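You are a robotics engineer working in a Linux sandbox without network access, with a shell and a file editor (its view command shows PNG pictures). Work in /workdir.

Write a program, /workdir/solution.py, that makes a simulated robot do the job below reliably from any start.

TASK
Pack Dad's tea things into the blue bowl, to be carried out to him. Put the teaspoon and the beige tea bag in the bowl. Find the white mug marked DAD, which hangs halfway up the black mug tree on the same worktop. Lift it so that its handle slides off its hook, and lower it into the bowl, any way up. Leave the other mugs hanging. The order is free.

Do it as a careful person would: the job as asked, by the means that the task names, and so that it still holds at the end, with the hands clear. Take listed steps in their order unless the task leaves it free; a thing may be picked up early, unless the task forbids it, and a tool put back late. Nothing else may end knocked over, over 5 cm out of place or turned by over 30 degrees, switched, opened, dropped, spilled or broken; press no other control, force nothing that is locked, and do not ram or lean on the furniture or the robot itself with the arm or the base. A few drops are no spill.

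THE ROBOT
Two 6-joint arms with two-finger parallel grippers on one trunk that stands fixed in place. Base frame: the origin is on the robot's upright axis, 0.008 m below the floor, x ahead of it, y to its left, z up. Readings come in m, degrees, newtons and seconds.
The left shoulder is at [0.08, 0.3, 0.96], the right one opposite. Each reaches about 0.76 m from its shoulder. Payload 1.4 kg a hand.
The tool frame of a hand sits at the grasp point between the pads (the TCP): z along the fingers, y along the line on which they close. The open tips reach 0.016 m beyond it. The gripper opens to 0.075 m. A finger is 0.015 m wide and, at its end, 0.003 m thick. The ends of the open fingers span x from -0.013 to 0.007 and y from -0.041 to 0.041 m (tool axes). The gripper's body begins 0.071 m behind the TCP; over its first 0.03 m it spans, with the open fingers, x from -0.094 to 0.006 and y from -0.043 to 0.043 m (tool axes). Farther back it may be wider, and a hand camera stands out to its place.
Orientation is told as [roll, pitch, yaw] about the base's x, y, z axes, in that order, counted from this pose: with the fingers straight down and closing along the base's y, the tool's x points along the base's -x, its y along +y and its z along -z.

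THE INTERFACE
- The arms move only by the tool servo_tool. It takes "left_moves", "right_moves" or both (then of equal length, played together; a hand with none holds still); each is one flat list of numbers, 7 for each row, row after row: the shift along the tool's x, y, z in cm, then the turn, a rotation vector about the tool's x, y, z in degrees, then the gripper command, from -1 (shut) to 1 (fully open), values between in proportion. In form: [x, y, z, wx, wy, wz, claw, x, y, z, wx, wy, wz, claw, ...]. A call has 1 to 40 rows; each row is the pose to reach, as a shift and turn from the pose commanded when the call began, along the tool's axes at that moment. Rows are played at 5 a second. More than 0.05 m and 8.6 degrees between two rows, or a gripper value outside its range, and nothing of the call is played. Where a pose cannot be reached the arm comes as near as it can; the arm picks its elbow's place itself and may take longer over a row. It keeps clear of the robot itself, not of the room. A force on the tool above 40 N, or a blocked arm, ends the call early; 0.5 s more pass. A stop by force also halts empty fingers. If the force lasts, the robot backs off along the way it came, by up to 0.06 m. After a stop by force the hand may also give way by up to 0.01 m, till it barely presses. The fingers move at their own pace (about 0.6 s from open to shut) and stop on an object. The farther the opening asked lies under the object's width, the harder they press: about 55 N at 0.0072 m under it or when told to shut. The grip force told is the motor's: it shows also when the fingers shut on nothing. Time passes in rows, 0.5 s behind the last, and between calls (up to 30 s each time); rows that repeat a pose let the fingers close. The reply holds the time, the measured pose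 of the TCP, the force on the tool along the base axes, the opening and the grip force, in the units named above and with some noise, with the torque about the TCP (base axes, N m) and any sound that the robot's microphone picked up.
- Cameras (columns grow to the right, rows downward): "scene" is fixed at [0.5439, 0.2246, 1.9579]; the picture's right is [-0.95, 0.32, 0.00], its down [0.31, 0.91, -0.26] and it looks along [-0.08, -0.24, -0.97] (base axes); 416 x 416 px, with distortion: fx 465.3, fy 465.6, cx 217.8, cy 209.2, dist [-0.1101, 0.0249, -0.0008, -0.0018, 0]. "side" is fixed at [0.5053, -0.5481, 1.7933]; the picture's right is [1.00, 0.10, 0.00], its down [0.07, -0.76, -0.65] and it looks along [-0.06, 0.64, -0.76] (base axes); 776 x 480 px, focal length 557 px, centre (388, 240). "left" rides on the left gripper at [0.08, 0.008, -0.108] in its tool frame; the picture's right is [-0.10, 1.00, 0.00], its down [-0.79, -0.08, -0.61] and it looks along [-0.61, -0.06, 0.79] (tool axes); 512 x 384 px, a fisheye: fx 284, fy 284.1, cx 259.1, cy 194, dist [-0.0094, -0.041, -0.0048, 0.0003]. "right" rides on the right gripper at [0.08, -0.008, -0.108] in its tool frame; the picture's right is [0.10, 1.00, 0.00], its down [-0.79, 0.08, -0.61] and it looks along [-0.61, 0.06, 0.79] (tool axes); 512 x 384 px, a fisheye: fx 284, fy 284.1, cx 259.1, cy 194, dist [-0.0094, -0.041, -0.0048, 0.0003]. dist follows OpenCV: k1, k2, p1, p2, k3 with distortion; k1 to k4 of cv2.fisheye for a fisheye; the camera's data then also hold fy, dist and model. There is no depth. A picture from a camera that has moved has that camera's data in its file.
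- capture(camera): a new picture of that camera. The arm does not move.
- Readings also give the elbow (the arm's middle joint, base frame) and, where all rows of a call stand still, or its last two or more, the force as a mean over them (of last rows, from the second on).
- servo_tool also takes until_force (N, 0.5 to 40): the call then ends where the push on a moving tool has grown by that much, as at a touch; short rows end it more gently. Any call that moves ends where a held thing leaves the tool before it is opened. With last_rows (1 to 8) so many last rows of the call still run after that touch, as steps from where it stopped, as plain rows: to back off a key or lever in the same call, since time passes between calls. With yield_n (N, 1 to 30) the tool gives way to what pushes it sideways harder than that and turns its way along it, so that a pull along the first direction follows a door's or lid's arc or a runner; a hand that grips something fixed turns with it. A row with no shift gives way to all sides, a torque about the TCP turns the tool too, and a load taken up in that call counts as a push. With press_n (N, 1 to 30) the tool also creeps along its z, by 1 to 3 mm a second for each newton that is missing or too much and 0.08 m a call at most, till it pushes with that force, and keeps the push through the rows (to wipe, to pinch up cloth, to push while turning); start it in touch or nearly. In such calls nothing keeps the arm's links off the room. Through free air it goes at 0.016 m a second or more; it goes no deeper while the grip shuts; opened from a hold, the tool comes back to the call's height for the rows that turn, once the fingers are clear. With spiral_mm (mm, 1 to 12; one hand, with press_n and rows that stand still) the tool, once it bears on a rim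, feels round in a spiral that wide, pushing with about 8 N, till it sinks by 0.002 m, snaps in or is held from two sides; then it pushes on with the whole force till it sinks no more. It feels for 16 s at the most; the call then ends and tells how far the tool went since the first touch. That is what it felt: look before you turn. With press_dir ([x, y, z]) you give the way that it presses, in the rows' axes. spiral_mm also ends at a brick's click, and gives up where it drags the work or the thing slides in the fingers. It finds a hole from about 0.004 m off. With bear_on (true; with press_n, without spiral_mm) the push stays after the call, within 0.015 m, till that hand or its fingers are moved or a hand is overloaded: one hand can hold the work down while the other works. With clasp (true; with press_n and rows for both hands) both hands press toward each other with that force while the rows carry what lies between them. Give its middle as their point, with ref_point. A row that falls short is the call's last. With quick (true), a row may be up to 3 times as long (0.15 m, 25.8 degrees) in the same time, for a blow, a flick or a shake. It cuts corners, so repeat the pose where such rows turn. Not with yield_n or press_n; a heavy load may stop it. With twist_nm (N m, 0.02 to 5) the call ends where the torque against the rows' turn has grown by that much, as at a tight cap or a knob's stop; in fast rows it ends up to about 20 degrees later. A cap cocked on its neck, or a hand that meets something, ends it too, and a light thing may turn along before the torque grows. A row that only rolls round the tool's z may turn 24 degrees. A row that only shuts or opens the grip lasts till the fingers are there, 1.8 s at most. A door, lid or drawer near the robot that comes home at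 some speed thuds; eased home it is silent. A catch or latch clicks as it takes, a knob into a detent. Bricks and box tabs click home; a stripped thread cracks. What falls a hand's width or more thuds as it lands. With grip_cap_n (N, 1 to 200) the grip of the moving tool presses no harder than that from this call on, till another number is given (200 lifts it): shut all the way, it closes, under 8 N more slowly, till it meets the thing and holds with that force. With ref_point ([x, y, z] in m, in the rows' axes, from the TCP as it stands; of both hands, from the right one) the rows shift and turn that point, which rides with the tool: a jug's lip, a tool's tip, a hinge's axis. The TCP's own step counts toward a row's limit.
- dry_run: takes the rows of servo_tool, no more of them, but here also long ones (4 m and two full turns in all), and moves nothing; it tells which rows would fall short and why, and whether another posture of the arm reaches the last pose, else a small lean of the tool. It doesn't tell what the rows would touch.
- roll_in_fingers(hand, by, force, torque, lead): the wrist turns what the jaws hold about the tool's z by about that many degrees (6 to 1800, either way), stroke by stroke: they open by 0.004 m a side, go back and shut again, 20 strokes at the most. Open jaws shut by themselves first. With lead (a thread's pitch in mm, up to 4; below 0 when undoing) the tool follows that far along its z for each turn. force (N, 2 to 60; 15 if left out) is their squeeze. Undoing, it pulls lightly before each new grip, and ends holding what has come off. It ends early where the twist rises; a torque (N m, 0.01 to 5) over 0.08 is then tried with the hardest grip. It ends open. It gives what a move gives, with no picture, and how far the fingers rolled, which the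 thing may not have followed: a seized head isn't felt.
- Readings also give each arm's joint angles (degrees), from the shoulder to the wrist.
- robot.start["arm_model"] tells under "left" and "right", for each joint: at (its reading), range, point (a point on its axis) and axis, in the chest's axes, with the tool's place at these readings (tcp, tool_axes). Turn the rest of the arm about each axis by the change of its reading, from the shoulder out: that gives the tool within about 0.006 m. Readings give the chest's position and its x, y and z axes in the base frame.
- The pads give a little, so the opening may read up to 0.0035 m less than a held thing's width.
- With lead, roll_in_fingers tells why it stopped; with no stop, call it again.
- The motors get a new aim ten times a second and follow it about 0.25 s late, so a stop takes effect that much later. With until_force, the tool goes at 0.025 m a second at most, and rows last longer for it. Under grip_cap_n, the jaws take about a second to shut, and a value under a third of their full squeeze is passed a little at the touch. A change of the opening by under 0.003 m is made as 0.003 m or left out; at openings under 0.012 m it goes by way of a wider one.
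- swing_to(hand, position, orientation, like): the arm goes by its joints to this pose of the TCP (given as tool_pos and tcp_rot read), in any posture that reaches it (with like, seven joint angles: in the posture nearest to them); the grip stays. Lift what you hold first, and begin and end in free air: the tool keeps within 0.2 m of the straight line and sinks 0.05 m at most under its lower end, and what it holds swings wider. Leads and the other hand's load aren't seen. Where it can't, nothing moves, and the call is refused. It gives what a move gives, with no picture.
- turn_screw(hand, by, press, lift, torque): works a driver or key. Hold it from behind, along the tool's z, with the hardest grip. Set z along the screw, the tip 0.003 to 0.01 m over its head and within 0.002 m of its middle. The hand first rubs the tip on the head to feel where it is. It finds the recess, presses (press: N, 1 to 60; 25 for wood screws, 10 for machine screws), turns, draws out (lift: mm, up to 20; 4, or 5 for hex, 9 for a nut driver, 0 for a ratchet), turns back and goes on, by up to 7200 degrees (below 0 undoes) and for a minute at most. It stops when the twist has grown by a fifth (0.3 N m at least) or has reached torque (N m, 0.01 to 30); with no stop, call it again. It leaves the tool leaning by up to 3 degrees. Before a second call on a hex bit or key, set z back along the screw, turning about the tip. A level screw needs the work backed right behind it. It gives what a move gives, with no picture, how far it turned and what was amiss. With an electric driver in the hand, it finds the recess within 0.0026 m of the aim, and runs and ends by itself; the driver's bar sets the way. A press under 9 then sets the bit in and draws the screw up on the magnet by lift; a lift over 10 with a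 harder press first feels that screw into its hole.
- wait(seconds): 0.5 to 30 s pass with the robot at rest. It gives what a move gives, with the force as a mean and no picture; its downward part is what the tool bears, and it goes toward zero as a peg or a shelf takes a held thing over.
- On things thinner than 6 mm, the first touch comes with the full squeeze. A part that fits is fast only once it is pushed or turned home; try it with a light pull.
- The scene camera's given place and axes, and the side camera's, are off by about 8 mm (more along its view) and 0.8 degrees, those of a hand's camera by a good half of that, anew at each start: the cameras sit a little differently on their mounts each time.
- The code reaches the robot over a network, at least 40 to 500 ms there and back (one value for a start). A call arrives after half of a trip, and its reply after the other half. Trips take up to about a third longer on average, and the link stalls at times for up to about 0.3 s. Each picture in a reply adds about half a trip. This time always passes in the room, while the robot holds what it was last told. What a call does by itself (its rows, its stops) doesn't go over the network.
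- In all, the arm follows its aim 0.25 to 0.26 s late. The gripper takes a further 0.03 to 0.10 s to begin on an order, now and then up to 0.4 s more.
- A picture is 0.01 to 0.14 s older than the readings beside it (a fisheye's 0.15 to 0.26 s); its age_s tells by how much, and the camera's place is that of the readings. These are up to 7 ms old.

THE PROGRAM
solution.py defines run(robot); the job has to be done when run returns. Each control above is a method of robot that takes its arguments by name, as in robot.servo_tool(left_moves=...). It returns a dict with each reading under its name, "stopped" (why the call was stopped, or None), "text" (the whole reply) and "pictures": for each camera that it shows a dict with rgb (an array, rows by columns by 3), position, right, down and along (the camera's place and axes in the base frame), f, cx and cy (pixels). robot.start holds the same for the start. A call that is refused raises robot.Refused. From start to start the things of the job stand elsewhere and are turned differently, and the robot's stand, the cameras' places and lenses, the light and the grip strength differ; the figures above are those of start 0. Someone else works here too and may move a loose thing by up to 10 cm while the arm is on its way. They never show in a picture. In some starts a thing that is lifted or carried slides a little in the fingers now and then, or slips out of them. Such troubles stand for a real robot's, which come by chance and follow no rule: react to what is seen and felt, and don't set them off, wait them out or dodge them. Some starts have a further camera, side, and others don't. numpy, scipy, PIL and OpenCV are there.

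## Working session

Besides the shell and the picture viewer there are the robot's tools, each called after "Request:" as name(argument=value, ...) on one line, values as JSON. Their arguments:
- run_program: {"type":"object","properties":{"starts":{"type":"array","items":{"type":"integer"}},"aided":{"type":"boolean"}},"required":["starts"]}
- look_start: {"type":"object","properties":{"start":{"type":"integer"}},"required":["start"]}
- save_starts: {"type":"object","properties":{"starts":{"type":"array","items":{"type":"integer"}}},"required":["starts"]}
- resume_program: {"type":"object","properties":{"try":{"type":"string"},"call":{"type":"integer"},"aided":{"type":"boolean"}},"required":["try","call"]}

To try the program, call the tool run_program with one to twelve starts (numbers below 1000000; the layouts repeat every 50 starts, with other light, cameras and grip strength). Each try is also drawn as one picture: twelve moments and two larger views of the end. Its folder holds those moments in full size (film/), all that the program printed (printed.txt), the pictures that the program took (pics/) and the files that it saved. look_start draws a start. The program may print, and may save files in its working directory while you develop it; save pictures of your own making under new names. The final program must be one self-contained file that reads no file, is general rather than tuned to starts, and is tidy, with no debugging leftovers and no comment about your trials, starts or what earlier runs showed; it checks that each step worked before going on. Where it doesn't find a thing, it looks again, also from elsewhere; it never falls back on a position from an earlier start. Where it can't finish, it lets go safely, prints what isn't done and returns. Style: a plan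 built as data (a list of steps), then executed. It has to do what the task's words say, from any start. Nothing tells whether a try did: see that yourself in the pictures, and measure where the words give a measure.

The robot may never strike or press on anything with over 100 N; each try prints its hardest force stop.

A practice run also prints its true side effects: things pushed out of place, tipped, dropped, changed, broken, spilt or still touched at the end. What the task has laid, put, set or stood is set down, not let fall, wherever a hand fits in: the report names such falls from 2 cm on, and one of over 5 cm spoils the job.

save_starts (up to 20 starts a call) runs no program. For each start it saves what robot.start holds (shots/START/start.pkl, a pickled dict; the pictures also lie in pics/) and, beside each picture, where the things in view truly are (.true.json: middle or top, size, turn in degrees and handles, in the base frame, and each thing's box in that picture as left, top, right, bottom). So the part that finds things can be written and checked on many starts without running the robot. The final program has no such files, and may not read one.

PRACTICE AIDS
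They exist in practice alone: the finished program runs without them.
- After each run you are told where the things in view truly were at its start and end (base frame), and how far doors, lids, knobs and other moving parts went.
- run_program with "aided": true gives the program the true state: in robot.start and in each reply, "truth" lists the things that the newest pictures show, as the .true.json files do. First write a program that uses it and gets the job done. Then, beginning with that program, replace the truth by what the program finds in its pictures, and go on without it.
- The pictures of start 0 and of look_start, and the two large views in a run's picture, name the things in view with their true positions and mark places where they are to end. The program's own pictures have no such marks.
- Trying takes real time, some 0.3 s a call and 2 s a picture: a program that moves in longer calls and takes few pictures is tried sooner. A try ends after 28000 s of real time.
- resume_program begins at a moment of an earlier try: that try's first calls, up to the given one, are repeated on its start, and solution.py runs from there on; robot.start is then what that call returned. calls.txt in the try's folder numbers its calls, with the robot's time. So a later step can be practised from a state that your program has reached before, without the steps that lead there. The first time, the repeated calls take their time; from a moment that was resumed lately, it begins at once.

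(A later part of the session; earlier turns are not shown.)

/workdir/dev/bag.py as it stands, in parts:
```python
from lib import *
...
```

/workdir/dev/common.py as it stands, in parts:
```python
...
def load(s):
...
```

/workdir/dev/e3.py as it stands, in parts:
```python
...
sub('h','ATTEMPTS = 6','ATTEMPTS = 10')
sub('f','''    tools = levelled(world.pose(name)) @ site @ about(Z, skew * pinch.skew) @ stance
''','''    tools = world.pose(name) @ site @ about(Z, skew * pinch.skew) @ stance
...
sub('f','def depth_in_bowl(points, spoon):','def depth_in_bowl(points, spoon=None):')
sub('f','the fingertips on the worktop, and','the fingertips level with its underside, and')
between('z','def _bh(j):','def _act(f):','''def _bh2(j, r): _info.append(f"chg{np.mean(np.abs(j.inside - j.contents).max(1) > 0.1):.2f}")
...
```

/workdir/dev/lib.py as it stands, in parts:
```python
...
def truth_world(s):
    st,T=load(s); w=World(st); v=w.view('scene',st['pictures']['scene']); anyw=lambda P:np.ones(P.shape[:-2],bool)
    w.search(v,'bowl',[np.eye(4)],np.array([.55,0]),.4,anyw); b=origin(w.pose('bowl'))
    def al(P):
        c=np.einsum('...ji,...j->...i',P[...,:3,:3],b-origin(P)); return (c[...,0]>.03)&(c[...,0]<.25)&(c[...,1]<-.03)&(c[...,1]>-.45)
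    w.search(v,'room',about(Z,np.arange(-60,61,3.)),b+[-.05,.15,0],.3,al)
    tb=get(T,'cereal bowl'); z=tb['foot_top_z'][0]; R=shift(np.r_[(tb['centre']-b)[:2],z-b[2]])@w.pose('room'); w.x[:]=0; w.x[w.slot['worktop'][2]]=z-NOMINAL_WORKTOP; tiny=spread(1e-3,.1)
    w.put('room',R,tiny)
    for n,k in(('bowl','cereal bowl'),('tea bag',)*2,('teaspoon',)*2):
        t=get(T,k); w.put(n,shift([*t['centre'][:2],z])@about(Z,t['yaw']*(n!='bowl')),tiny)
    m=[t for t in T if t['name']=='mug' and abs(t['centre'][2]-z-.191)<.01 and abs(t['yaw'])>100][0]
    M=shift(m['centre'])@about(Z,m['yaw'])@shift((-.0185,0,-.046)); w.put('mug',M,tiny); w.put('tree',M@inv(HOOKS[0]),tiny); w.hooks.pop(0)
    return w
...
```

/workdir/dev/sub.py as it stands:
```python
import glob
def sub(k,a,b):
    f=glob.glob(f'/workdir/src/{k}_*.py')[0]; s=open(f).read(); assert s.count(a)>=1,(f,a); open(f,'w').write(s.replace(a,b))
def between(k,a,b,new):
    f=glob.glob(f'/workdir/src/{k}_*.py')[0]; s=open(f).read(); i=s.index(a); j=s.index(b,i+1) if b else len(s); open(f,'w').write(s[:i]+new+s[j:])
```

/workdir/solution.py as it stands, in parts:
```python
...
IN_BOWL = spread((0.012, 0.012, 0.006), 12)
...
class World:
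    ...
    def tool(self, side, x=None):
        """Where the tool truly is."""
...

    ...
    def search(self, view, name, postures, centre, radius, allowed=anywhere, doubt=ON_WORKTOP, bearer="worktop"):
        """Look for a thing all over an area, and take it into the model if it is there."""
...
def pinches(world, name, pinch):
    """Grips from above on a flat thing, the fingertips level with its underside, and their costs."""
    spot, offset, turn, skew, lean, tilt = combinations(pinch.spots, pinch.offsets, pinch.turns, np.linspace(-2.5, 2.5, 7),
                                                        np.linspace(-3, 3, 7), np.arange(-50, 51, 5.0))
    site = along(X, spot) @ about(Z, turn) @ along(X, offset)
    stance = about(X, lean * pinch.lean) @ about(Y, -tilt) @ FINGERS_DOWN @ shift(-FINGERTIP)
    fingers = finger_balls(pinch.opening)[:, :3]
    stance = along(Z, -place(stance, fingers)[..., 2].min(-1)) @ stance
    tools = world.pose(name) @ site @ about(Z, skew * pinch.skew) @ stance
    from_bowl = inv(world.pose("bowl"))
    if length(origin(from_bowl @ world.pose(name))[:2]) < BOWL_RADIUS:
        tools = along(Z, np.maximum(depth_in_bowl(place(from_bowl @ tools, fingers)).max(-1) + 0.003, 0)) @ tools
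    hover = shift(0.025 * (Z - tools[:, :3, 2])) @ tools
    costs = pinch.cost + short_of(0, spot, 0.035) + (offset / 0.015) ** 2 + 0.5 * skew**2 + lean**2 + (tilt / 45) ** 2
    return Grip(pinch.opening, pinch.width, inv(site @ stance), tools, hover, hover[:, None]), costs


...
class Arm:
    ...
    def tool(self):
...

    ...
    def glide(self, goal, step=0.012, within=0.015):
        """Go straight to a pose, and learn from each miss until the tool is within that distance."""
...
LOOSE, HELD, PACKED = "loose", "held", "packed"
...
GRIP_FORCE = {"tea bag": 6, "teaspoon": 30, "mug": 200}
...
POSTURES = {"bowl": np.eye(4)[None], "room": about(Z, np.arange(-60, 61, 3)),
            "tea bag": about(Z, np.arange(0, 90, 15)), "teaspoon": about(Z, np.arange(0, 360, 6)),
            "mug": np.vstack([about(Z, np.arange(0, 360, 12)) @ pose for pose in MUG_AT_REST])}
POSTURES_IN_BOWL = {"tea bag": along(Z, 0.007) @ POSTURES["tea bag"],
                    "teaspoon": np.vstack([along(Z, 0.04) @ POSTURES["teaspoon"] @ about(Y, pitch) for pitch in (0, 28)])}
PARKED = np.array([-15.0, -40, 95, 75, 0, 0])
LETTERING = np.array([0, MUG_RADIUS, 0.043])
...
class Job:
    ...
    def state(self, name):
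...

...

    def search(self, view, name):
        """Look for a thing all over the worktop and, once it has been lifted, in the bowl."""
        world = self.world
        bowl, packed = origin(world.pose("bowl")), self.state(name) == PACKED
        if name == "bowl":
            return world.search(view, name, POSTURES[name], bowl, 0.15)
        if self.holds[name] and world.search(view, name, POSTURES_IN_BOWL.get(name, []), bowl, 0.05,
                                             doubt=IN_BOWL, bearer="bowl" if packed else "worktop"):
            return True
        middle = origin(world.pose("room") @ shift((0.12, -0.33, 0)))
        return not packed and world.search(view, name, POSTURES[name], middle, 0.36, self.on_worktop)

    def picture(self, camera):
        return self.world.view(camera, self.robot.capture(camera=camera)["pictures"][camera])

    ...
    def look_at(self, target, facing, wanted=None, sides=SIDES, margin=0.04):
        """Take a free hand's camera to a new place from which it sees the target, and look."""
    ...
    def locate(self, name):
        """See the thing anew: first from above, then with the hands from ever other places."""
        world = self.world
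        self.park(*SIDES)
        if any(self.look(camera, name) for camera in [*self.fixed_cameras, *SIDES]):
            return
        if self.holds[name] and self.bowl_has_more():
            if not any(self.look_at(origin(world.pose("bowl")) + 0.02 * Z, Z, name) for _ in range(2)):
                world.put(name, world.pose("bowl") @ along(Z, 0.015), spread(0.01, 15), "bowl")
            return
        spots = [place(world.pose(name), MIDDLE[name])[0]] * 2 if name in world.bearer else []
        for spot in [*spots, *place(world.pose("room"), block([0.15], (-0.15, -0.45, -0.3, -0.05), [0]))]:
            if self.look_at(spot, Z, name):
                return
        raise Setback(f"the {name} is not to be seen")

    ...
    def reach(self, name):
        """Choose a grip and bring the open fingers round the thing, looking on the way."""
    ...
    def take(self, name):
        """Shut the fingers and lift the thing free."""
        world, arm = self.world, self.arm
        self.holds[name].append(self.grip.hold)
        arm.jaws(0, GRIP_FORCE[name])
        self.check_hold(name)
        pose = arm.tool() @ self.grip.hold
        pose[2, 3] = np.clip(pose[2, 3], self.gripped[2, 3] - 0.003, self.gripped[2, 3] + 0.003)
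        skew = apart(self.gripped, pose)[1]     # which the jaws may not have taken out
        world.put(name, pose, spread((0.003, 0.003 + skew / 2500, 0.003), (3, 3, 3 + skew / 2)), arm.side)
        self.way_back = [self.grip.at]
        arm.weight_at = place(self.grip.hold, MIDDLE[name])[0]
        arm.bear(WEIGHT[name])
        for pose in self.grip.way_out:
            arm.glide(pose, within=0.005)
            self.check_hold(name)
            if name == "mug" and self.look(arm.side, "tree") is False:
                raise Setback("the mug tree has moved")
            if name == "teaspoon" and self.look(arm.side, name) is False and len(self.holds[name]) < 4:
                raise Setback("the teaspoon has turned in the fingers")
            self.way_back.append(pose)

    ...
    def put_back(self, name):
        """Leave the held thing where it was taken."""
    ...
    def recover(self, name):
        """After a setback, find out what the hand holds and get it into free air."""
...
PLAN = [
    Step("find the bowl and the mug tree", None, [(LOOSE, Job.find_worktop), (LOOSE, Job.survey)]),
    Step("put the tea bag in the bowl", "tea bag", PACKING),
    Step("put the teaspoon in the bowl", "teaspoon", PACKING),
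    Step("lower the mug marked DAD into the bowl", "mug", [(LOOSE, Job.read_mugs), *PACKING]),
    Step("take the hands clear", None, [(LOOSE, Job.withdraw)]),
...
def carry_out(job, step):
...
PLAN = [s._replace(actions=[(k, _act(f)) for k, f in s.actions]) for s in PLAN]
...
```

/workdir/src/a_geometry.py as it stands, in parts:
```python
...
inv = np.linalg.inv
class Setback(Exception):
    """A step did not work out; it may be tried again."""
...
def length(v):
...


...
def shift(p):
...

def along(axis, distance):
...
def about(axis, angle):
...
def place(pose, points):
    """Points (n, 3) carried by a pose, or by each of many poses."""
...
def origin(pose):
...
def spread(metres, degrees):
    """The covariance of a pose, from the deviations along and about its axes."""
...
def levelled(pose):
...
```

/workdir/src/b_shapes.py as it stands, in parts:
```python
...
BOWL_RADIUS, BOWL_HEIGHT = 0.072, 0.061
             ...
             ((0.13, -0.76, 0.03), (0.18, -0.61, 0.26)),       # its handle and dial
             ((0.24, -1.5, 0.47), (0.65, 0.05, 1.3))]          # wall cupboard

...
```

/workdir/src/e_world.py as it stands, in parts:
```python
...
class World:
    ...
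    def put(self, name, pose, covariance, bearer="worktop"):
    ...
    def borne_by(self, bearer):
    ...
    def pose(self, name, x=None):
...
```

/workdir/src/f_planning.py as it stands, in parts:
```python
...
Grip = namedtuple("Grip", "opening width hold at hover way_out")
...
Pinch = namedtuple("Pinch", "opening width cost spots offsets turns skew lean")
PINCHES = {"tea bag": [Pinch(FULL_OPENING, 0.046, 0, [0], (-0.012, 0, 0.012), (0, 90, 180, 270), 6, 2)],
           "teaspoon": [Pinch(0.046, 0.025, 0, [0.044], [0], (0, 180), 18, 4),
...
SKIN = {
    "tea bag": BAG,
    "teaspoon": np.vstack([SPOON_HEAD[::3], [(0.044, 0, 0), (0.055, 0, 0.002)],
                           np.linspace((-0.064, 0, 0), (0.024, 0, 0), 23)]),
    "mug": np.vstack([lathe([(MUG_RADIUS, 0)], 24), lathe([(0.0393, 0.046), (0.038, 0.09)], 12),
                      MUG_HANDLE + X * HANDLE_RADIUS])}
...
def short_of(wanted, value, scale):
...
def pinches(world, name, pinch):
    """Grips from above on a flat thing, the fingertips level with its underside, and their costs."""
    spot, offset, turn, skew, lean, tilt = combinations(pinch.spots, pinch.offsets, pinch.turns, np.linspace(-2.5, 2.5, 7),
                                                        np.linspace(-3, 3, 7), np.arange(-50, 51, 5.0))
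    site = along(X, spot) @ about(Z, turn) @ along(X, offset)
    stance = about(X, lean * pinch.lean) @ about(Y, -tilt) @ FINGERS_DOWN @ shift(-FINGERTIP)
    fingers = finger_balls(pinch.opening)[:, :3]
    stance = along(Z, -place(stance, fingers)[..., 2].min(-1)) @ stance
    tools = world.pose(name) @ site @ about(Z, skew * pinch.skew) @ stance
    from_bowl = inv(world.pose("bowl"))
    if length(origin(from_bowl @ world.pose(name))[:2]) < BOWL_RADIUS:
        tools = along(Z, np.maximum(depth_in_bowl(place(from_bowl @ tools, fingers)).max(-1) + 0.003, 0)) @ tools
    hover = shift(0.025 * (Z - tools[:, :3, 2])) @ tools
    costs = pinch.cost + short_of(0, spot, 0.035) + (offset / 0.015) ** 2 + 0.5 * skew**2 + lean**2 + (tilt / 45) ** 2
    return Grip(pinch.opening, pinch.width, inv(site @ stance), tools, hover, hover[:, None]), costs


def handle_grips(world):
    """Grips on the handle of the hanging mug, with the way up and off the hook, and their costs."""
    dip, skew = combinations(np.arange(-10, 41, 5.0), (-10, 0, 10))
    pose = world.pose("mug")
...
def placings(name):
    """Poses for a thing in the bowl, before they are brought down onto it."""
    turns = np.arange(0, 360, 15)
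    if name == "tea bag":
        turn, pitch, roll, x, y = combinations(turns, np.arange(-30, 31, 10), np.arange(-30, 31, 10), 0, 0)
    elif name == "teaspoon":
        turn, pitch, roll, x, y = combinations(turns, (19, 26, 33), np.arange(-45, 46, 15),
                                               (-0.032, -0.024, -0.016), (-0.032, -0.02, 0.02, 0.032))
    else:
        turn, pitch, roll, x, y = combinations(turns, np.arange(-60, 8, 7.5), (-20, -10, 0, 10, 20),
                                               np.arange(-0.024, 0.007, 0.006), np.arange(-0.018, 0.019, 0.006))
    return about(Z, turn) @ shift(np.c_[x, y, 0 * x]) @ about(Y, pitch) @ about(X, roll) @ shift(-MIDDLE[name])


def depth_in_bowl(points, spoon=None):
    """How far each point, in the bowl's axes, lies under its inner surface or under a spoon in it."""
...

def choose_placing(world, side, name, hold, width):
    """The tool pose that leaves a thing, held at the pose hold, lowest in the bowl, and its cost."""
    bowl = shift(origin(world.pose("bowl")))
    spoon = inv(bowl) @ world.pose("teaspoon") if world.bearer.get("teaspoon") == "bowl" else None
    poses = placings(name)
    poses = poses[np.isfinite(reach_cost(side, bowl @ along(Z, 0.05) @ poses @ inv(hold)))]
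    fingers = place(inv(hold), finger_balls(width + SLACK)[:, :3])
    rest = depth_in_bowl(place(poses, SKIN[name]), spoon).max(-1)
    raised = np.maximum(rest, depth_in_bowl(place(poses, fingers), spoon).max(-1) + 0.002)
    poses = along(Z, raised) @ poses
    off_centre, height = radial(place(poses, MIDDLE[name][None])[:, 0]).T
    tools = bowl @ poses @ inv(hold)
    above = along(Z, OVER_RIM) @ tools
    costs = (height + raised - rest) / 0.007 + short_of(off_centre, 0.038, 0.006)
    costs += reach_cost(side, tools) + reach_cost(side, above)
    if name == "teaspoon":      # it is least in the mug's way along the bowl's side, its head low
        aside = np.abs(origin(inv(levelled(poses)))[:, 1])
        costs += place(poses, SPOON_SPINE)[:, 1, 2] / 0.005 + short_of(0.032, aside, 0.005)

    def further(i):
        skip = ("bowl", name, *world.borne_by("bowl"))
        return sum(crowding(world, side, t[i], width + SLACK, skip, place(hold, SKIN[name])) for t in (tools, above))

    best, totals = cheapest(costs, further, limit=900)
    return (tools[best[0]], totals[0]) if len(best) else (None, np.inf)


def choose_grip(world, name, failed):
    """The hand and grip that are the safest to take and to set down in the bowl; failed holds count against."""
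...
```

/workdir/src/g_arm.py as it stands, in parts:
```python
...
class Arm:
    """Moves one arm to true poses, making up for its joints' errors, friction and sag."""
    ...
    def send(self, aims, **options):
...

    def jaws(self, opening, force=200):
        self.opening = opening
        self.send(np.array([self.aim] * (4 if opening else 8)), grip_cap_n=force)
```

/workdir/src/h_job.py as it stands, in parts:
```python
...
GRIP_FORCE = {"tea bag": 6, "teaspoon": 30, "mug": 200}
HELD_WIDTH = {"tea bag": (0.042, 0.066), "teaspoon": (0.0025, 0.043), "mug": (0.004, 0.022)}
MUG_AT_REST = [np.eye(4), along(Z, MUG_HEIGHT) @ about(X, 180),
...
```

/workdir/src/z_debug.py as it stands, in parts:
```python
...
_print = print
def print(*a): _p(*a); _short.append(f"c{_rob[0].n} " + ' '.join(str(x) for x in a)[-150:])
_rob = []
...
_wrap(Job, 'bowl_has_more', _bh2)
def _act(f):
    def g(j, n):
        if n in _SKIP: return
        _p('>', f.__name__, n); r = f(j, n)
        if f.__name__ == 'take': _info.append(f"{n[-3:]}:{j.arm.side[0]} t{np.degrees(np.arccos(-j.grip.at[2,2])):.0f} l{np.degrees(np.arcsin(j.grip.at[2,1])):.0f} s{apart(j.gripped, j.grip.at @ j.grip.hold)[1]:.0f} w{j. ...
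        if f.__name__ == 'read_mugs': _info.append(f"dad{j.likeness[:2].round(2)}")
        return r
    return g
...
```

View /workdir/dev/z.jpg

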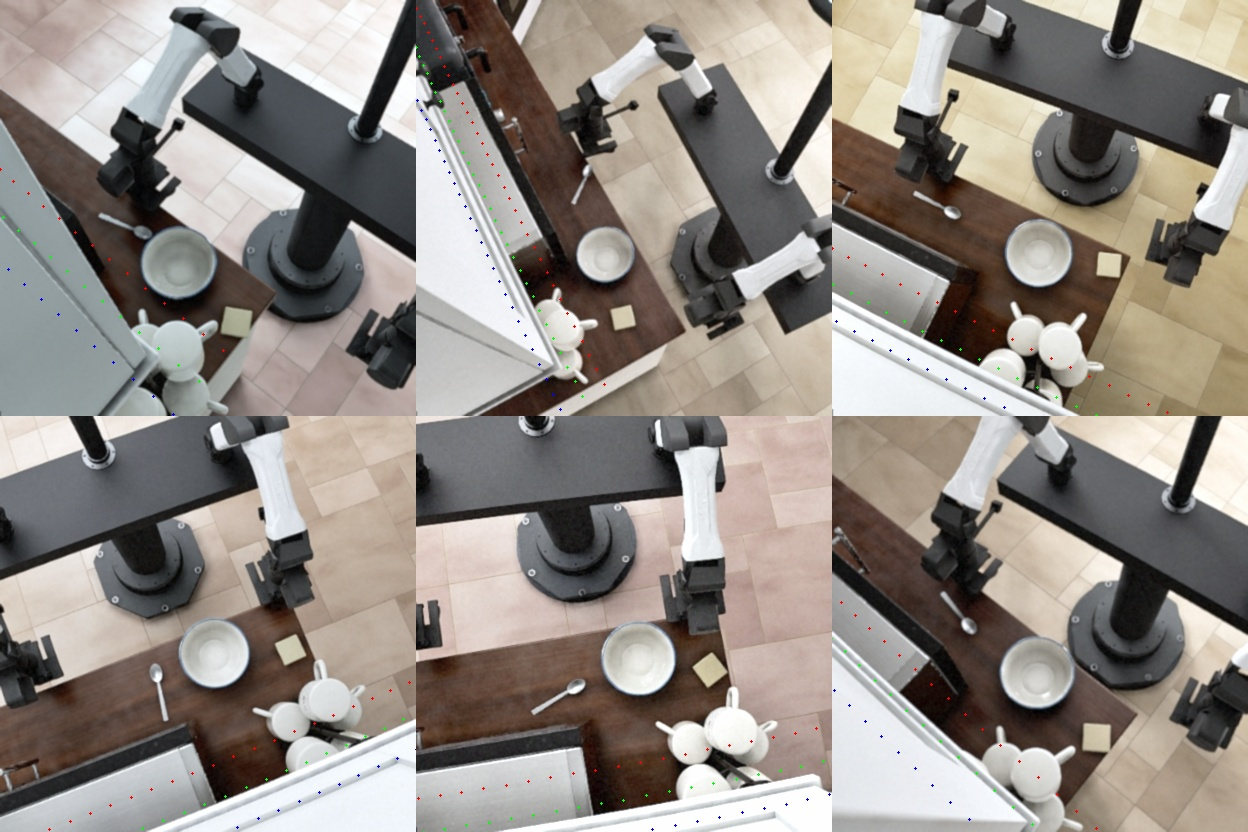

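```bash
cd /workdir/dev && cat > e4.py <<'E'
from sub import *
sub('b','((0.24, -1.5, 0.47), (0.65, 0.05, 1.3))]          # wall cupboard','((0.27, -1.5, 0.47), (0.65, 0.05, 0.62))]         # lower part of the wall cupboard')
sub('f','(-0.032, -0.024, -0.016), (-0.032, -0.02, 0.02, 0.032))','(-0.03, -0.022, -0.014), (-0.027, -0.015, 0.015, 0.027))')
sub('f','short_of(0.032, aside, 0.005)','short_of(0.027, aside, 0.006)')
sub('f','''(0, 90, 180, 270), 6, 2)],''','''(0, 90, 180, 270), 6, 2),
                       Pinch(0.065, 0.046, 1.5, [0], (-0.009, 0, 0.009, 0.018), (0, 90, 180, 270), 3, 2)],''')
between('f','    from_bowl = inv(world.pose("bowl"))','    return Grip(pinch.opening','''    costs = pinch.cost + short_of(0, spot, 0.035) + (offset / 0.015) ** 2 + 0.5 * skew**2 + lean**2 + (tilt / 45) ** 2
    from_bowl = inv(world.pose("bowl"))
    if length(origin(from_bowl @ world.pose(name))[:2]) < BOWL_RADIUS:
        raised = np.maximum(depth_in_bowl(place(from_bowl @ tools, fingers)).max(-1) + 0.003, 0)
        tools, costs = along(Z, raised) @ tools, np.where(raised < 0.013, costs + short_of(raised, 0.006, 0.001), np.inf)
    hover = shift(0.025 * (Z - tools[:, :3, 2])) @ tools
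''')
sub('f','''def choose_placing(''','''def settled(spoon):
    """The pose in which a spoon rests at that spot of the bowl."""
    poses = levelled(spoon) @ about(Y, np.arange(-10, 41, 2))
    poses = along(Z, depth_in_bowl(place(poses, SKIN["teaspoon"])).max(-1)) @ poses
    return poses[poses[:, 2, 3].argmin()]


def choose_placing(''')
sub('f','spoon = inv(bowl) @ world.pose("teaspoon") if','spoon = settled(inv(bowl) @ world.pose("teaspoon")) if')
between('g','    def jaws(self','','''    def jaws(self, opening, force=200):
        """Open or shut the fingers, and wait until they stand still."""
        self.opening = opening
        for rows in (5, 3, 3, 3, 3, 3):
            before = self.world.width[self.side]
            self.send(np.array([self.aim] * rows), grip_cap_n=force)
            if abs(self.world.width[self.side] - (opening or before)) < 0.001:
                break


''')
sub('h','"tea bag": (0.042, 0.066)','"tea bag": (0.03, 0.062)')
E
python3 e4.py; cat > u10.py <<'E'
from lib import *
for s in sys.argv[1:]:
    w=truth_world(int(s)); out=f"{s} x{w.pose('bowl')[0,3]:.2f}"; B=levelled(w.pose('bowl')); rng=np.random.default_rng(int(s))
    for n in ('tea bag','tea bag','teaspoon','teaspoon','teaspoon'):
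        R=about(Z,rng.uniform(0,360)); w.put('tea bag',B@along(Z,.007)@R,spread(.001,1),'worktop' if n=='tea bag' else 'bowl')
        if n=='teaspoon': w.put(n,B@settled(R@along(X,-.02)),spread(.001,1))
        try:
            side,g=choose_grip(w,n,[]); out+=f" | o{g.opening*1000:.0f} t{np.degrees(np.arccos(-g.at[2,2])):.0f} r{((g.at@g.hold)[2,3]-w.pose(n)[2,3])*1000:.0f}"
        except Setback: out+=' | NONE'
    print(out,flush=True)
E
./par u10.py | sort -k2 | awk 'NR%3==2 || /NONE/'
```

```text
5 x0.51 | o75 t25 r7 | o75 t25 r7 | o26 t31 r0 | o26 t36 r0 | o26 t26 r-0
0 x0.52 | o65 t30 r7 | o65 t30 r6 | o26 t26 r0 | o26 t26 r0 | o26 t26 r0
36 x0.53 | o65 t30 r6 | o65 t30 r6 | o26 t31 r-1 | o26 t36 r0 | o26 t46 r0
39 x0.54 | o65 t20 r6 | o65 t25 r6 | o26 t26 r-0 | o26 t36 r0 | o26 t31 r0
2 x0.55 | o65 t25 r6 | o65 t25 r6 | o26 t25 r-0 | o26 t24 r0 | o26 t31 r0
47 x0.55 | o65 t25 r6 | o75 t25 r7 | o26 t31 r0 | o26 t25 r-0 | o26 t24 r0
48 x0.55 | o65 t35 r6 | o65 t35 r6 | o26 t46 r0 | o26 t45 r0 | o26 t46 r0
21 x0.56 | o65 t25 r6 | o75 t25 r7 | o26 t25 r-0 | o26 t26 r-0 | o26 t46 r0
19 x0.56 | o65 t30 r6 | o65 t30 r6 | o26 t44 r1 | o26 t26 r0 | o26 t46 r0
25 x0.56 | o65 t35 r6 | o65 t35 r6 | o26 t30 r1 | o26 t46 r0 | o26 t30 r6
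45 x0.56 | o65 t40 r6 | o65 t40 r6 | o26 t30 r1 | o26 t30 r1 | o26 t46 r0
31 x0.56 | o75 t30 r7 | o65 t40 r6 | o26 t31 r-1 | o26 t36 r0 | o26 t31 r-1
15 x0.57 | o65 t35 r6 | o65 t40 r6 | o26 t46 r0 | o26 t35 r3 | o26 t46 r0
40 x0.58 | o65 t40 r6 | o65 t40 r6 | NONE | o26 t35 r8 | o26 t51 r3
43 x0.58 | o65 t40 r6 | o65 t40 r6 | NONE | o26 t36 r-1 | o26 t46 r0
37 x0.59 | o65 t40 r6 | o65 t40 r6 | NONE | o26 t49 r1 | o26 t35 r-1
8 x0.60 | o65 t45 r6 | o65 t45 r6 | o26 t56 r0 | o26 t61 r3 | NONE
27 x0.61 | o65 t45 r6 | o65 t50 r7 | NONE | o26 t56 r0 | NONE
41 x0.63 | o65 t40 r6 | o65 t40 r6 | o26 t36 r3 | NONE | NONE
22 x0.64 | o65 t50 r7 | o65 t45 r6 | NONE | o26 t60 r3 | o26 t46 r0
```

```bash
cd /workdir && grep -B3 -A0 "Trying" runs/016_start{10,9}/detail.txt | cut -d/ -f3- | cut -c1-170; grep -B12 "teaspoon is not in the f" runs/016_start22/detail.txt | cut -c1-170; cd dev; python3 bag.py teaspoon 016
```

```text
detail.txt-  pic15 c41 right bowl+0.95/0.4 tree+0.47/0.4 spoon.0.53/0.6 |  bowl[7,-9,1]  bag[8,-10,1] poon[1,-11,1] dad [0.69 0.  ]
detail.txt-     c42 r n4 at [ 0.584 -0.095  0.062] miss [-3 -2 -3] 0.4 b [0. 0. 0.] F [1 1 2] w 0.046 g 0
detail.txt-  pic16 c43 right bowl+0.79/0.3 tree.0.67/0.2 spoonX0.13/0.6 |  bowl[7,-10,1]  bag[8,-11,1] poon[44,-79,1] dad [0.69 0.  ]
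detail.txt:Trying to put the teaspoon in the bowl: the teaspoon is no longer where it was
--
detail.txt-     c61 r n1 at [ 0.584 -0.061  0.018] miss [0 0 0] 0.0 b [-0.  -0.3  0. ] F [-5 -3 -1] w 0.0053 g 31
detail.txt-     c62 r n7 at [ 0.567 -0.06   0.063] miss [ 0  1 -2] 0.3 b [-0.  -0.3  0. ] F [-2 -2 -3] w 0.0053 g 31
detail.txt-  pic21 c63 right bowl+0.90/0.5 tree+0.47/0.4 spoonX0.25/0.5 |  bowl[5,-12,2]  bag[6,-13,2] poon[-3,-13,7] dad [0.73 0.  ]
detail.txt:Trying to put the teaspoon in the bowl: the teaspoon has turned in the fingers
--
detail.txt-  pic15 c45 right bowl+0.81/0.5 spoon+0.84/1.0 |  bowl[-2,9,4]  bag[-1,7,4] poon[0,8,4] dad [0.42 0.  ]
detail.txt-     c46 r n5 at [ 0.546 -0.239  0.064] miss [ 1  0 -2] 0.2 b [0. 0. 0.] F [-5 -2 -2] w 0.0257 g 0
detail.txt-  pic16 c47 right bowl.0.92/0.2 spoonX0.00/1.0 |  bowl[-2,8,4]  bag[-1,7,4] poon[7,38,4] dad [0.42 0.  ]
detail.txt:Trying to put the teaspoon in the bowl: the teaspoon lies otherwise than the grip was planned for
     c173 r n3 at [ 0.643 -0.111  0.027] miss [-1  0  1] 0.4 b [-1.6  2.5 -1.5] F [4 2 0] w 0.0263 g 0
  pic45 c174 right tree.0.57/0.2 spoon+0.82/1.0 |  bowl[-4,0,1]  bag[-5,1,0] poon[-8,1,2] dad [0. 0.]
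     c175 r n2 at [ 0.639 -0.115  0.025] miss [ 0  1 -1] 0.5 b [-1.3  1.8 -0.8] F [8 5 2] w 0.0263 g 0
     c176 r n2 at [ 0.638 -0.115  0.02 ] miss [1 1 0] 0.5 b [-1.3  1.8 -0.8] F [8 4 1] w 0.0263 g 0
     c177 r n2 at [ 0.639 -0.115  0.017] miss [1 1 0] 0.4 b [-1.3  1.8 -0.8] F [7 5 2] w 0.0263 g 0
     c178 r n2 at [ 0.639 -0.115  0.014] miss [0 2 1] 0.5 b [-1.3  1.8 -0.8] F [8 5 1] w 0.0263 g 0
     c179 r n2 at [ 0.639 -0.115  0.013] miss [ 0  1 -1] 0.6 b [-1.3  1.8 -0.8] F [14  8  2] w 0.0263 g 0
     c180 r n2 at [ 0.639 -0.115  0.012] miss [ 0  1 -3] 0.5 b [-1.3  1.8 -0.8] F [9 4 2] w 0.0263 g 0
     c181 r n2 at [ 0.639 -0.115  0.011] miss [ 0  1 -6] 0.8 b [-1.3  1.8 -0.8] F [8 4 2] w 0.0263 g 0
     c182 r n2 at [ 0.639 -0.115  0.011] miss [ 0  1 -8] 0.9 b [-1.3  1.8 -0.8] F [7 4 3] w 0.0263 g 0
> take teaspoon
     c183 r n1 at [ 0.64  -0.115  0.013] miss [0 0 0] 0.0 b [-1.3  1.8 -0.8] F [4 2 2] w 0.0 g 39
Trying to put the teaspoon in the bowl: the teaspoon is not in the fingers
016_start10 c61 z0.018 t43 | w26.0 g0.1 hz937 z913 y142 t0 | w5.3 g31.0 hz939 z914 y171 t2 | w5.3 g31.2 hz984 z953 y170 t19 ['has turned in the fingers']
016_start10 c90 z0.016 t37 | w46.2 g0.1 hz938 z913 y171 t0 | w21.0 g30.1 hz938 z913 y-160 t0 | w21.0 g30.0 hz976 z947 y-159 t5 []
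016_start15 c60 z0.016 t43 | w26.3 g0.5 hz927 z913 y85 t0 | w6.0 g29.5 hz927 z913 y71 t1 | w6.0 g29.9 hz971 z957 y71 t1 []
016_start17 c95 z0.017 t54 | w46.1 g0.4 hz943 z922 y107 t0 | w20.9 g30.5 hz943 z922 y84 t0 | w20.9 g30.5 hz988 z968 y84 t1 []
/016_start2 c56 z0.016 t29 | w47.5 g0.4 hz930 z912 y104 t0 | w21.1 g31.6 hz930 z912 y73 t0 | w21.1 g31.4 hz975 z958 y73 t2 []
016_start22 c183 z0.013 t53 | w26.3 g0.0 hz950 z923 y111 t0 | w0.0 g39.2 hz952 z923 y116 t0 | w25.9 g0.1 hz952 z923 y116 t0 ['oon is not in the fingers']
016_start22 c208 z0.012 t52 | w46.2 g0.1 hz949 z923 y116 t0 | w20.7 g30.2 hz949 z923 y160 t1 | w20.7 g30.1 hz996 z945 y160 t20 []
016_start43 c75 z0.014 t49 | w25.7 g0.2 hz924 z919 y-141 t0 | w6.0 g30.8 hz924 z919 y-142 t0 | w5.9 g30.2 hz962 z955 y-141 t2 []
/016_start5 c60 z0.016 t19 | w26.4 g0.2 hz929 z917 y170 t0 | w5.5 g32.3 hz929 z917 y170 t1 | w5.5 g32.2 hz981 z968 y170 t1 []
/016_start9 c65 z0.015 t25 | w45.6 g0.1 hz920 z907 y141 t0 | w21.1 g28.4 hz920 z907 y140 t0 | w21.1 g28.2 hz966 z951 y140 t1 []
```

```bash
cd /workdir/dev && cat > e5.py <<'E'
from sub import *
sub('z','def _act(f):','''_FAULT = {'tea bag': 0, 'teaspoon': 0}
_tv = Arm.travel
def _travel(a, goal, stop_short=0.0):
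    load = a.world.borne_by(a.side)
    if load and load[0] in _FAULT:
        _tv(a, goal, _FAULT.pop(load[0])); a.jaws(min(.075, a.world.width[a.side] + .03)); a.opening = 0; raise Setback('FAULT')
    _tv(a, goal, stop_short)
Arm.travel = _travel
def _act(f):''')
sub('z',"[-150:])","[-150:].replace('Trying to ','').replace('; the commanded pose is now the measured one','').replace('put the ','').replace(' in the bowl:',':'))")
E
python3 e5.py; cd ..; ./mk
```

```text
(no output)
```

Request:
run_program(starts=[22,6,8,12], aided=true)

```text
start 22: the program ran to its end; ended at 407 s after 214 calls; force stops 0; side effects: tea bag was dropped, not set down; tea bag was let fall 9 cm into its place; picture: runs/017_start22/film.png
truly, at the start (base frame, m): teaspoon middle [0.649, -0.1, 0.923], turned 111.0 degrees; cereal bowl middle [0.642, 0.08, 0.95], turned -89.0 degrees; tea bag middle [0.567, 0.209, 0.923], turned -116.0 degrees; mug middle [0.773, 0.203, 1.11], turned 166.0 degrees; microwave stop button middle [0.686, -0.391, 0.966], slid to -0.0 (shut 0.0, open 0.002); microwave start button middle [0.686, -0.435, 0.966], slid to -0.0 (shut 0.0, open 0.002); microwave time dial middle [0.677, -0.413, 1.068], turned to 0.0 degrees (shut 0.0, open 330.0); microwave door middle [0.699, -0.173, 1.063], turned to 0.0 degrees (shut 0.0, open 100.0); bakeware cupboard door middle [0.548, -0.498, 0.518], turned to 0.0 degrees (shut 0.0, open 108.0); mug middle [0.822, 0.258, 0.995], turned 111.0 degrees
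truly, at the end (base frame, m): teaspoon middle [0.644, 0.14, 0.963], turned -141.0 degrees; cereal bowl middle [0.638, 0.109, 0.95], turned -76.0 degrees; tea bag middle [0.639, 0.109, 0.929], turned -90.0 degrees; mug middle [0.631, 0.099, 0.994], turned 121.0 degrees; microwave door middle [0.699, -0.173, 1.063], turned to 0.0 degrees (shut 0.0, open 100.0); microwave time dial middle [0.677, -0.413, 1.068], turned to 0.0 degrees (shut 0.0, open 330.0)
truly, parts that move: microwave stop button slides from 0 (shut) to 2 (open) mm: -0 at the start, -0 to -0 on the way, -0 at the end; microwave start button slides from 0 (shut) to 2 (open) mm: -0 at the start, -0 to -0 on the way, -0 at the end; microwave time dial turns from 0 (shut) to 330 (open) degrees: 0 at the start, 0 to 0 on the way, 0 at the end; microwave door turns from 0 (shut) to 100 (open) degrees: 0 at the start, 0 to 0 on the way, 0 at the end; bakeware cupboard door turns from 0 (shut) to 108 (open) degrees: 0 at the start, 0 to 0 on the way, 0 at the end; microwave turntable turns from 0 (shut) to 90 (open) degrees: 0 at the start, 0 to 0 on the way, 0 at the end; pan cupboard door turns from 0 (shut) to 108 (open) degrees: 0 at the start, 0 to 0 on the way, 0 at the end
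c30 tea bag: stopped in row 16 (left hand): the held thing left the tool
c37 tea bag: the tea bag lies otherwise than the grip was planned for
c42 tea bag: the tea bag lies otherwise than the grip was planned for
c96 teaspoon: the teaspoon is not in the fingers
c122 teaspoon: stopped in row 3 (right hand): the held thing left the tool
chg0.00 gap-0 bag:l t25 l0 s0 w47 gap-5 bag:l t48 l3 s0 w46 chg0.50 gap-4 gap-5 oon:r t45 l4 s30 w21 gap-2 oon:r t45 l0 s30 w21 chg0.52 dad[0.76 0.  ] mug:l t91 l-0 s0 w10 gap2 chg0.92

start 6: the program ran to its end; ended at 374 s after 182 calls; force stops 0; side effects: tea bag was dropped, not set down; teaspoon was let fall 5 cm into its place; tea bag was let fall 7 cm into its place; picture: runs/017_start6/film.png
truly, at the start (base frame, m): teaspoon middle [0.553, -0.146, 0.909], turned -41.0 degrees; cereal bowl middle [0.563, 0.117, 0.936], turned -160.0 degrees; tea bag middle [0.642, 0.281, 0.909], turned 86.0 degrees; mug middle [0.704, 0.27, 1.096], turned 168.0 degrees; microwave stop button middle [0.695, -0.383, 0.952], slid to -0.0 (shut 0.0, open 0.002); microwave start button middle [0.697, -0.427, 0.952], slid to -0.0 (shut 0.0, open 0.002); microwave time dial middle [0.687, -0.405, 1.054], turned to 0.0 degrees (shut 0.0, open 330.0); microwave door middle [0.701, -0.164, 1.049], turned to 0.0 degrees (shut 0.0, open 100.0); mug middle [0.734, 0.189, 0.981], turned -127.0 degrees; mug middle [0.751, 0.327, 0.981], turned 113.0 degrees; mug tree middle [0.782, 0.253, 1.113], turned -87.0 degrees
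truly, at the end (base frame, m): teaspoon middle [0.545, 0.086, 0.951], turned 23.0 degrees; cereal bowl middle [0.563, 0.117, 0.936], turned -159.0 degrees; tea bag middle [0.562, 0.117, 0.916], turned 68.0 degrees; mug middle [0.56, 0.144, 0.975], turned 164.0 degrees; microwave door middle [0.701, -0.164, 1.049], turned to 0.0 degrees (shut 0.0, open 100.0)
truly, parts that move: microwave stop button slides from 0 (shut) to 2 (open) mm: -0 at the start, -0 to -0 on the way, -0 at the end; microwave start button slides from 0 (shut) to 2 (open) mm: -0 at the start, -0 to -0 on the way, -0 at the end; microwave time dial turns from 0 (shut) to 330 (open) degrees: 0 at the start, 0 to 0 on the way, 0 at the end; microwave door turns from 0 (shut) to 100 (open) degrees: 0 at the start, 0 to 0 on the way, 0 at the end; microwave turntable turns from 0 (shut) to 90 (open) degrees: 0 at the start, 0 to 0 on the way, 0 at the end; pan cupboard door turns from 0 (shut) to 108 (open) degrees: 0 at the start, 0 to 0 on the way, 0 at the end
c32 tea bag: FAULT
c39 tea bag: the pose is out of reach
c46 tea bag: the tea bag lies otherwise than the grip was planned for
c104 teaspoon: FAULT
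chg0.00 gap-1 bag:l t45 l-0 s0 w44 gap-4 bag:l t24 l1 s5 w44 chg0.42 gap-1 oon:l t50 l0 s0 w6 gap-10 oon:l t28 l-13 s30 w8 chg0.27 dad[0.68 0.  ] mug:l t90 l0 s0 w10 gap16 chg0.86

start 8: the program ran to its end; ended at 459 s after 222 calls; force stops 0; side effects: tea bag was dropped, not set down; tea bag was let fall 6 cm into its place; picture: runs/017_start8/film.png
truly, at the start (base frame, m): teaspoon middle [0.561, -0.171, 0.917], turned -115.0 degrees; cereal bowl middle [0.597, 0.013, 0.944], turned 34.0 degrees; tea bag middle [0.544, 0.193, 0.917], turned -38.0 degrees; mug middle [0.764, 0.174, 1.104], turned 163.0 degrees; microwave stop button middle [0.654, -0.415, 0.96], slid to -0.0 (shut 0.0, open 0.002); microwave start button middle [0.653, -0.459, 0.96], slid to -0.0 (shut 0.0, open 0.002); microwave time dial middle [0.644, -0.437, 1.062], turned to 0.0 degrees (shut 0.0, open 330.0); microwave door middle [0.677, -0.198, 1.057], turned to 0.0 degrees (shut 0.0, open 100.0); mug middle [0.816, 0.228, 0.989], turned 108.0 degrees; bakeware cupboard door middle [0.512, -0.515, 0.512], turned to 0.0 degrees (shut 0.0, open 108.0)
truly, at the end (base frame, m): teaspoon middle [0.622, 0.039, 0.957], turned -171.0 degrees; cereal bowl middle [0.596, 0.013, 0.944], turned 34.0 degrees; tea bag middle [0.596, 0.014, 0.923], turned -32.0 degrees; mug middle [0.572, 0.003, 0.983], turned 133.0 degrees; microwave door middle [0.677, -0.198, 1.057], turned to 0.0 degrees (shut 0.0, open 100.0); microwave time dial middle [0.644, -0.437, 1.062], turned to 0.0 degrees (shut 0.0, open 330.0)
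truly, parts that move: microwave stop button slides from 0 (shut) to 2 (open) mm: -0 at the start, -0 to -0 on the way, -0 at the end; microwave start button slides from 0 (shut) to 2 (open) mm: -0 at the start, -0 to -0 on the way, -0 at the end; microwave time dial turns from 0 (shut) to 330 (open) degrees: 0 at the start, 0 to 0 on the way, 0 at the end; microwave door turns from 0 (shut) to 100 (open) degrees: 0 at the start, 0 to 0 on the way, 0 at the end; bakeware cupboard door turns from 0 (shut) to 108 (open) degrees: 0 at the start, 0 to 0 on the way, 0 at the end; microwave turntable turns from 0 (shut) to 90 (open) degrees: 0 at the start, 0 to 0 on the way, 0 at the end; pan cupboard door turns from 0 (shut) to 108 (open) degrees: 0 at the start, 0 to 0 on the way, 0 at the end
c32 tea bag: FAULT
c39 tea bag: the tea bag lies otherwise than the grip was planned for
c92 teaspoon: FAULT
c121 teaspoon: the teaspoon is not in the fingers
c128 teaspoon: the teaspoon is no longer where it was
c134 teaspoon: the teaspoon is no longer where it was
c140 teaspoon: the teaspoon is no longer where it was
c146 teaspoon: the teaspoon is no longer where it was
c152 teaspoon: the teaspoon is no longer where it was
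c160 teaspoon: the teaspoon is no longer where it was
c168 teaspoon: the teaspoon is no longer where it was
c174 teaspoon: the teaspoon is no longer where it was
c222 Not done: teaspoon in the bowl
chg0.00 gap-1 bag:l t25 l-0 s0 w44 gap1 bag:l t44 l1 s0 w45 chg0.45 gap-2 oon:r t35 l-0 s0 w6 gap-17 dad[0.79 0.35] mug:l t91 l-0 s0 w10 gap26 chg0.92

start 12: the program ran to its end; ended at 695 s after 342 calls; force stops 0; side effects: cereal bowl was pushed out of place; teaspoon is still touched; teaspoon was let fall 4 cm into its place; tea bag was let fall 5 cm into its place; picture: runs/017_start12/film.png
truly, at the start (base frame, m): teaspoon middle [0.524, -0.177, 0.915], turned -136.0 degrees; cereal bowl middle [0.546, 0.058, 0.942], turned -93.0 degrees; tea bag middle [0.567, 0.219, 0.915], turned 79.0 degrees; mug middle [0.689, 0.227, 1.102], turned 170.0 degrees; microwave stop button middle [0.675, -0.369, 0.958], slid to -0.0 (shut 0.0, open 0.002); microwave start button middle [0.679, -0.413, 0.958], slid to -0.0 (shut 0.0, open 0.002); microwave time dial middle [0.668, -0.392, 1.06], turned to 0.0 degrees (shut 0.0, open 330.0); microwave door middle [0.671, -0.151, 1.055], turned to 0.0 degrees (shut 0.0, open 100.0); bakeware cupboard door middle [0.547, -0.486, 0.51], turned to 0.0 degrees (shut 0.0, open 108.0); mug middle [0.734, 0.287, 0.987], turned 115.0 degrees
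truly, at the end (base frame, m): teaspoon middle [0.518, 0.06, 0.983], turned 87.0 degrees; cereal bowl middle [0.499, 0.05, 0.95], turned 160.0 degrees; tea bag middle [0.497, 0.046, 0.931], turned -12.0 degrees; mug middle [0.689, 0.227, 1.102], turned 170.0 degrees; mug middle [0.723, 0.148, 0.987], turned -125.0 degrees; microwave door middle [0.671, -0.151, 1.055], turned to 0.0 degrees (shut 0.0, open 100.0); mug tree middle [0.768, 0.214, 1.119], turned -85.0 degrees; mug middle [0.734, 0.287, 0.987], turned 115.0 degrees; mug middle [0.803, 0.141, 1.187], turned -65.0 degrees; mug middle [0.834, 0.261, 1.102], turned 35.0 degrees; microwave turntable middle [0.846, -0.143, 0.96], turned to 0.0 degrees (shut 0.0, open 90.0); microwave time dial middle [0.668, -0.392, 1.06], turned to 0.0 degrees (shut 0.0, open 330.0)
truly, parts that move: microwave stop button slides from 0 (shut) to 2 (open) mm: -0 at the start, -0 to -0 on the way, -0 at the end; microwave start button slides from 0 (shut) to 2 (open) mm: -0 at the start, -0 to -0 on the way, -0 at the end; microwave time dial turns from 0 (shut) to 330 (open) degrees: 0 at the start, 0 to 0 on the way, 0 at the end; microwave door turns from 0 (shut) to 100 (open) degrees: 0 at the start, 0 to 0 on the way, 0 at the end; bakeware cupboard door turns from 0 (shut) to 108 (open) degrees: 0 at the start, 0 to 0 on the way, 0 at the end; microwave turntable turns from 0 (shut) to 90 (open) degrees: 0 at the start, 0 to 0 on the way, 0 at the end; pan cupboard door turns from 0 (shut) to 108 (open) degrees: 0 at the start, 0 to 0 on the way, 0 at the end; left fryer dial turns from 0 (shut) to 270 (open) degrees: 0 at the start, 0 to 0 on the way, 0 at the end
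c32 tea bag: FAULT
c39 tea bag: the tea bag lies otherwise than the grip was planned for
c106 teaspoon: FAULT
c131 teaspoon: the teaspoon has turned in the fingers
c177 teaspoon: the hand does not get to its place
c198 teaspoon: the hand does not get to its place
c212 teaspoon: the hand does not get to its place
c236 teaspoon: the hand does not get to its place
c238 teaspoon: the hand is held up
c240 teaspoon: the hand is held up
c242 teaspoon: the hand is held up
c248 teaspoon: the bowl is not to be seen
c256 teaspoon: the bowl is not to be seen
c265 teaspoon: the bowl is not to be seen
c269 teaspoon: the hand is held up
c275 lower the mug marked DAD into the bowl: no mug marked DAD is to be seen
c282 lower the mug marked DAD into the bowl: no mug marked DAD is to be seen
c290 lower the mug marked DAD into the bowl: no mug marked DAD is to be seen
c299 lower the mug marked DAD into the bowl: no mug marked DAD is to be seen
c305 lower the mug marked DAD into the bowl: no mug marked DAD is to be seen
c311 lower the mug marked DAD into the bowl: no mug marked DAD is to be seen
c318 lower the mug marked DAD into the bowl: no mug marked DAD is to be seen
c326 lower the mug marked DAD into the bowl: no mug marked DAD is to be seen
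c333 lower the mug marked DAD into the bowl: no mug marked DAD is to be seen
c340 lower the mug marked DAD into the bowl: no mug marked DAD is to be seen
c342 Not done: teaspoon in the bowl
c342 Not done: lower the mug marked DAD into the bowl
chg0.00 gap-0 bag:l t25 l-0 s0 w44 gap-8 bag:l t30 l-2 s0 w43 chg0.61 gap-1 oon:r t20 l-0 s0 w6 gap-10 gap-10 gap-14 oon:l t31 l18 s0 w7
```

```bash
cd /workdir/dev && cat > e6.py <<'E'
from sub import *
sub('f',''',
                       Pinch(0.065, 0.046, 1.5, [0], (-0.009, 0, 0.009, 0.018), (0, 90, 180, 270), 3, 2)],''','],')
between('f','    from_bowl = inv(world.pose("bowl"))','    hover = shift(0.025','')
sub('f','tools = world.pose(name) @ site','tools = levelled(world.pose(name)) @ site')
sub('f','the fingertips level with its underside, and','the fingertips on the worktop, and')
sub('h','''        pose[2, 3] = np.clip(pose[2, 3], self.gripped[2, 3] - 0.003, self.gripped[2, 3] + 0.003)
''','')
between('h','POSTURES_IN_BOWL = ','PARKED = ','''SPOON_IN_BOWL = along(Z, 0.042) @ POSTURES["teaspoon"] @ about(Y, 28)
''')
between('h','    def search(self, view, name):','    def picture(','''    def search(self, view, name):
        """Look for a thing wherever it may have got to."""
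        world = self.world
        bowl = origin(world.pose("bowl"))
        if name == "bowl":
            return world.search(view, name, POSTURES[name], bowl, 0.15)
        if self.state(name) == PACKED:
            return name == "teaspoon" and world.search(view, name, SPOON_IN_BOWL, bowl, 0.05, doubt=IN_BOWL, bearer="bowl")
        middle = origin(world.pose("room") @ shift((0.12, -0.33, 0)))
        return world.search(view, name, POSTURES[name], middle, 0.36, self.on_worktop)

''')
sub('h','''            if not any(self.look_at(origin(world.pose("bowl")) + 0.02 * Z, Z, name) for _ in range(2)):
                world.put(name, world.pose("bowl") @ along(Z, 0.015), spread(0.01, 15), "bowl")
''','''            print(f"The {name} has fallen into the bowl")
            world.put(name, world.pose("bowl") @ along(Z, 0.015), spread(0.01, 15), "bowl")
''')
sub('z',"_FAULT = {'tea bag': 0, 'teaspoon': 0}","_FAULT = {}")
E
python3 e6.py; cd ..; ./mk; cat >> solution.py <<'E'
def _run(robot):
    job = Job(robot); carry_out(job, PLAN[0]); n = 'tea bag'; w = job.world
    def rel():
        t = [t for t in robot.log[-1][2]['truth'] if t['name'] == n]
        return f"{(place(inv(job.arm.tool()), np.array([t[0]['centre']]))[0]*1000).round().astype(int)}t{t[0]['tilt']}w{w.width[job.arm.side]*1000:.1f}" if t else ''
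    for F in (3, 6, 12, 3, 6):
        GRIP_FORCE[n] = F; job.holds[n] = []; k = -1; s = ''
        try:
            job.locate(n); job.reach(n); job.take(n); a = job.arm; top = a.tool(); s = rel()
            for k in range(8):
                a.glide(along(Z, .03) @ top @ about(Y, -8) @ about(Z, 10 * (-1) ** k), step=.022); a.glide(top, step=.022); e = rel()
            print(F, 'held', s, e); job.put_back(n)
        except Setback as x:
            print(F, k, s, x); job.recover(n)
E
```

```text
(no output)
```

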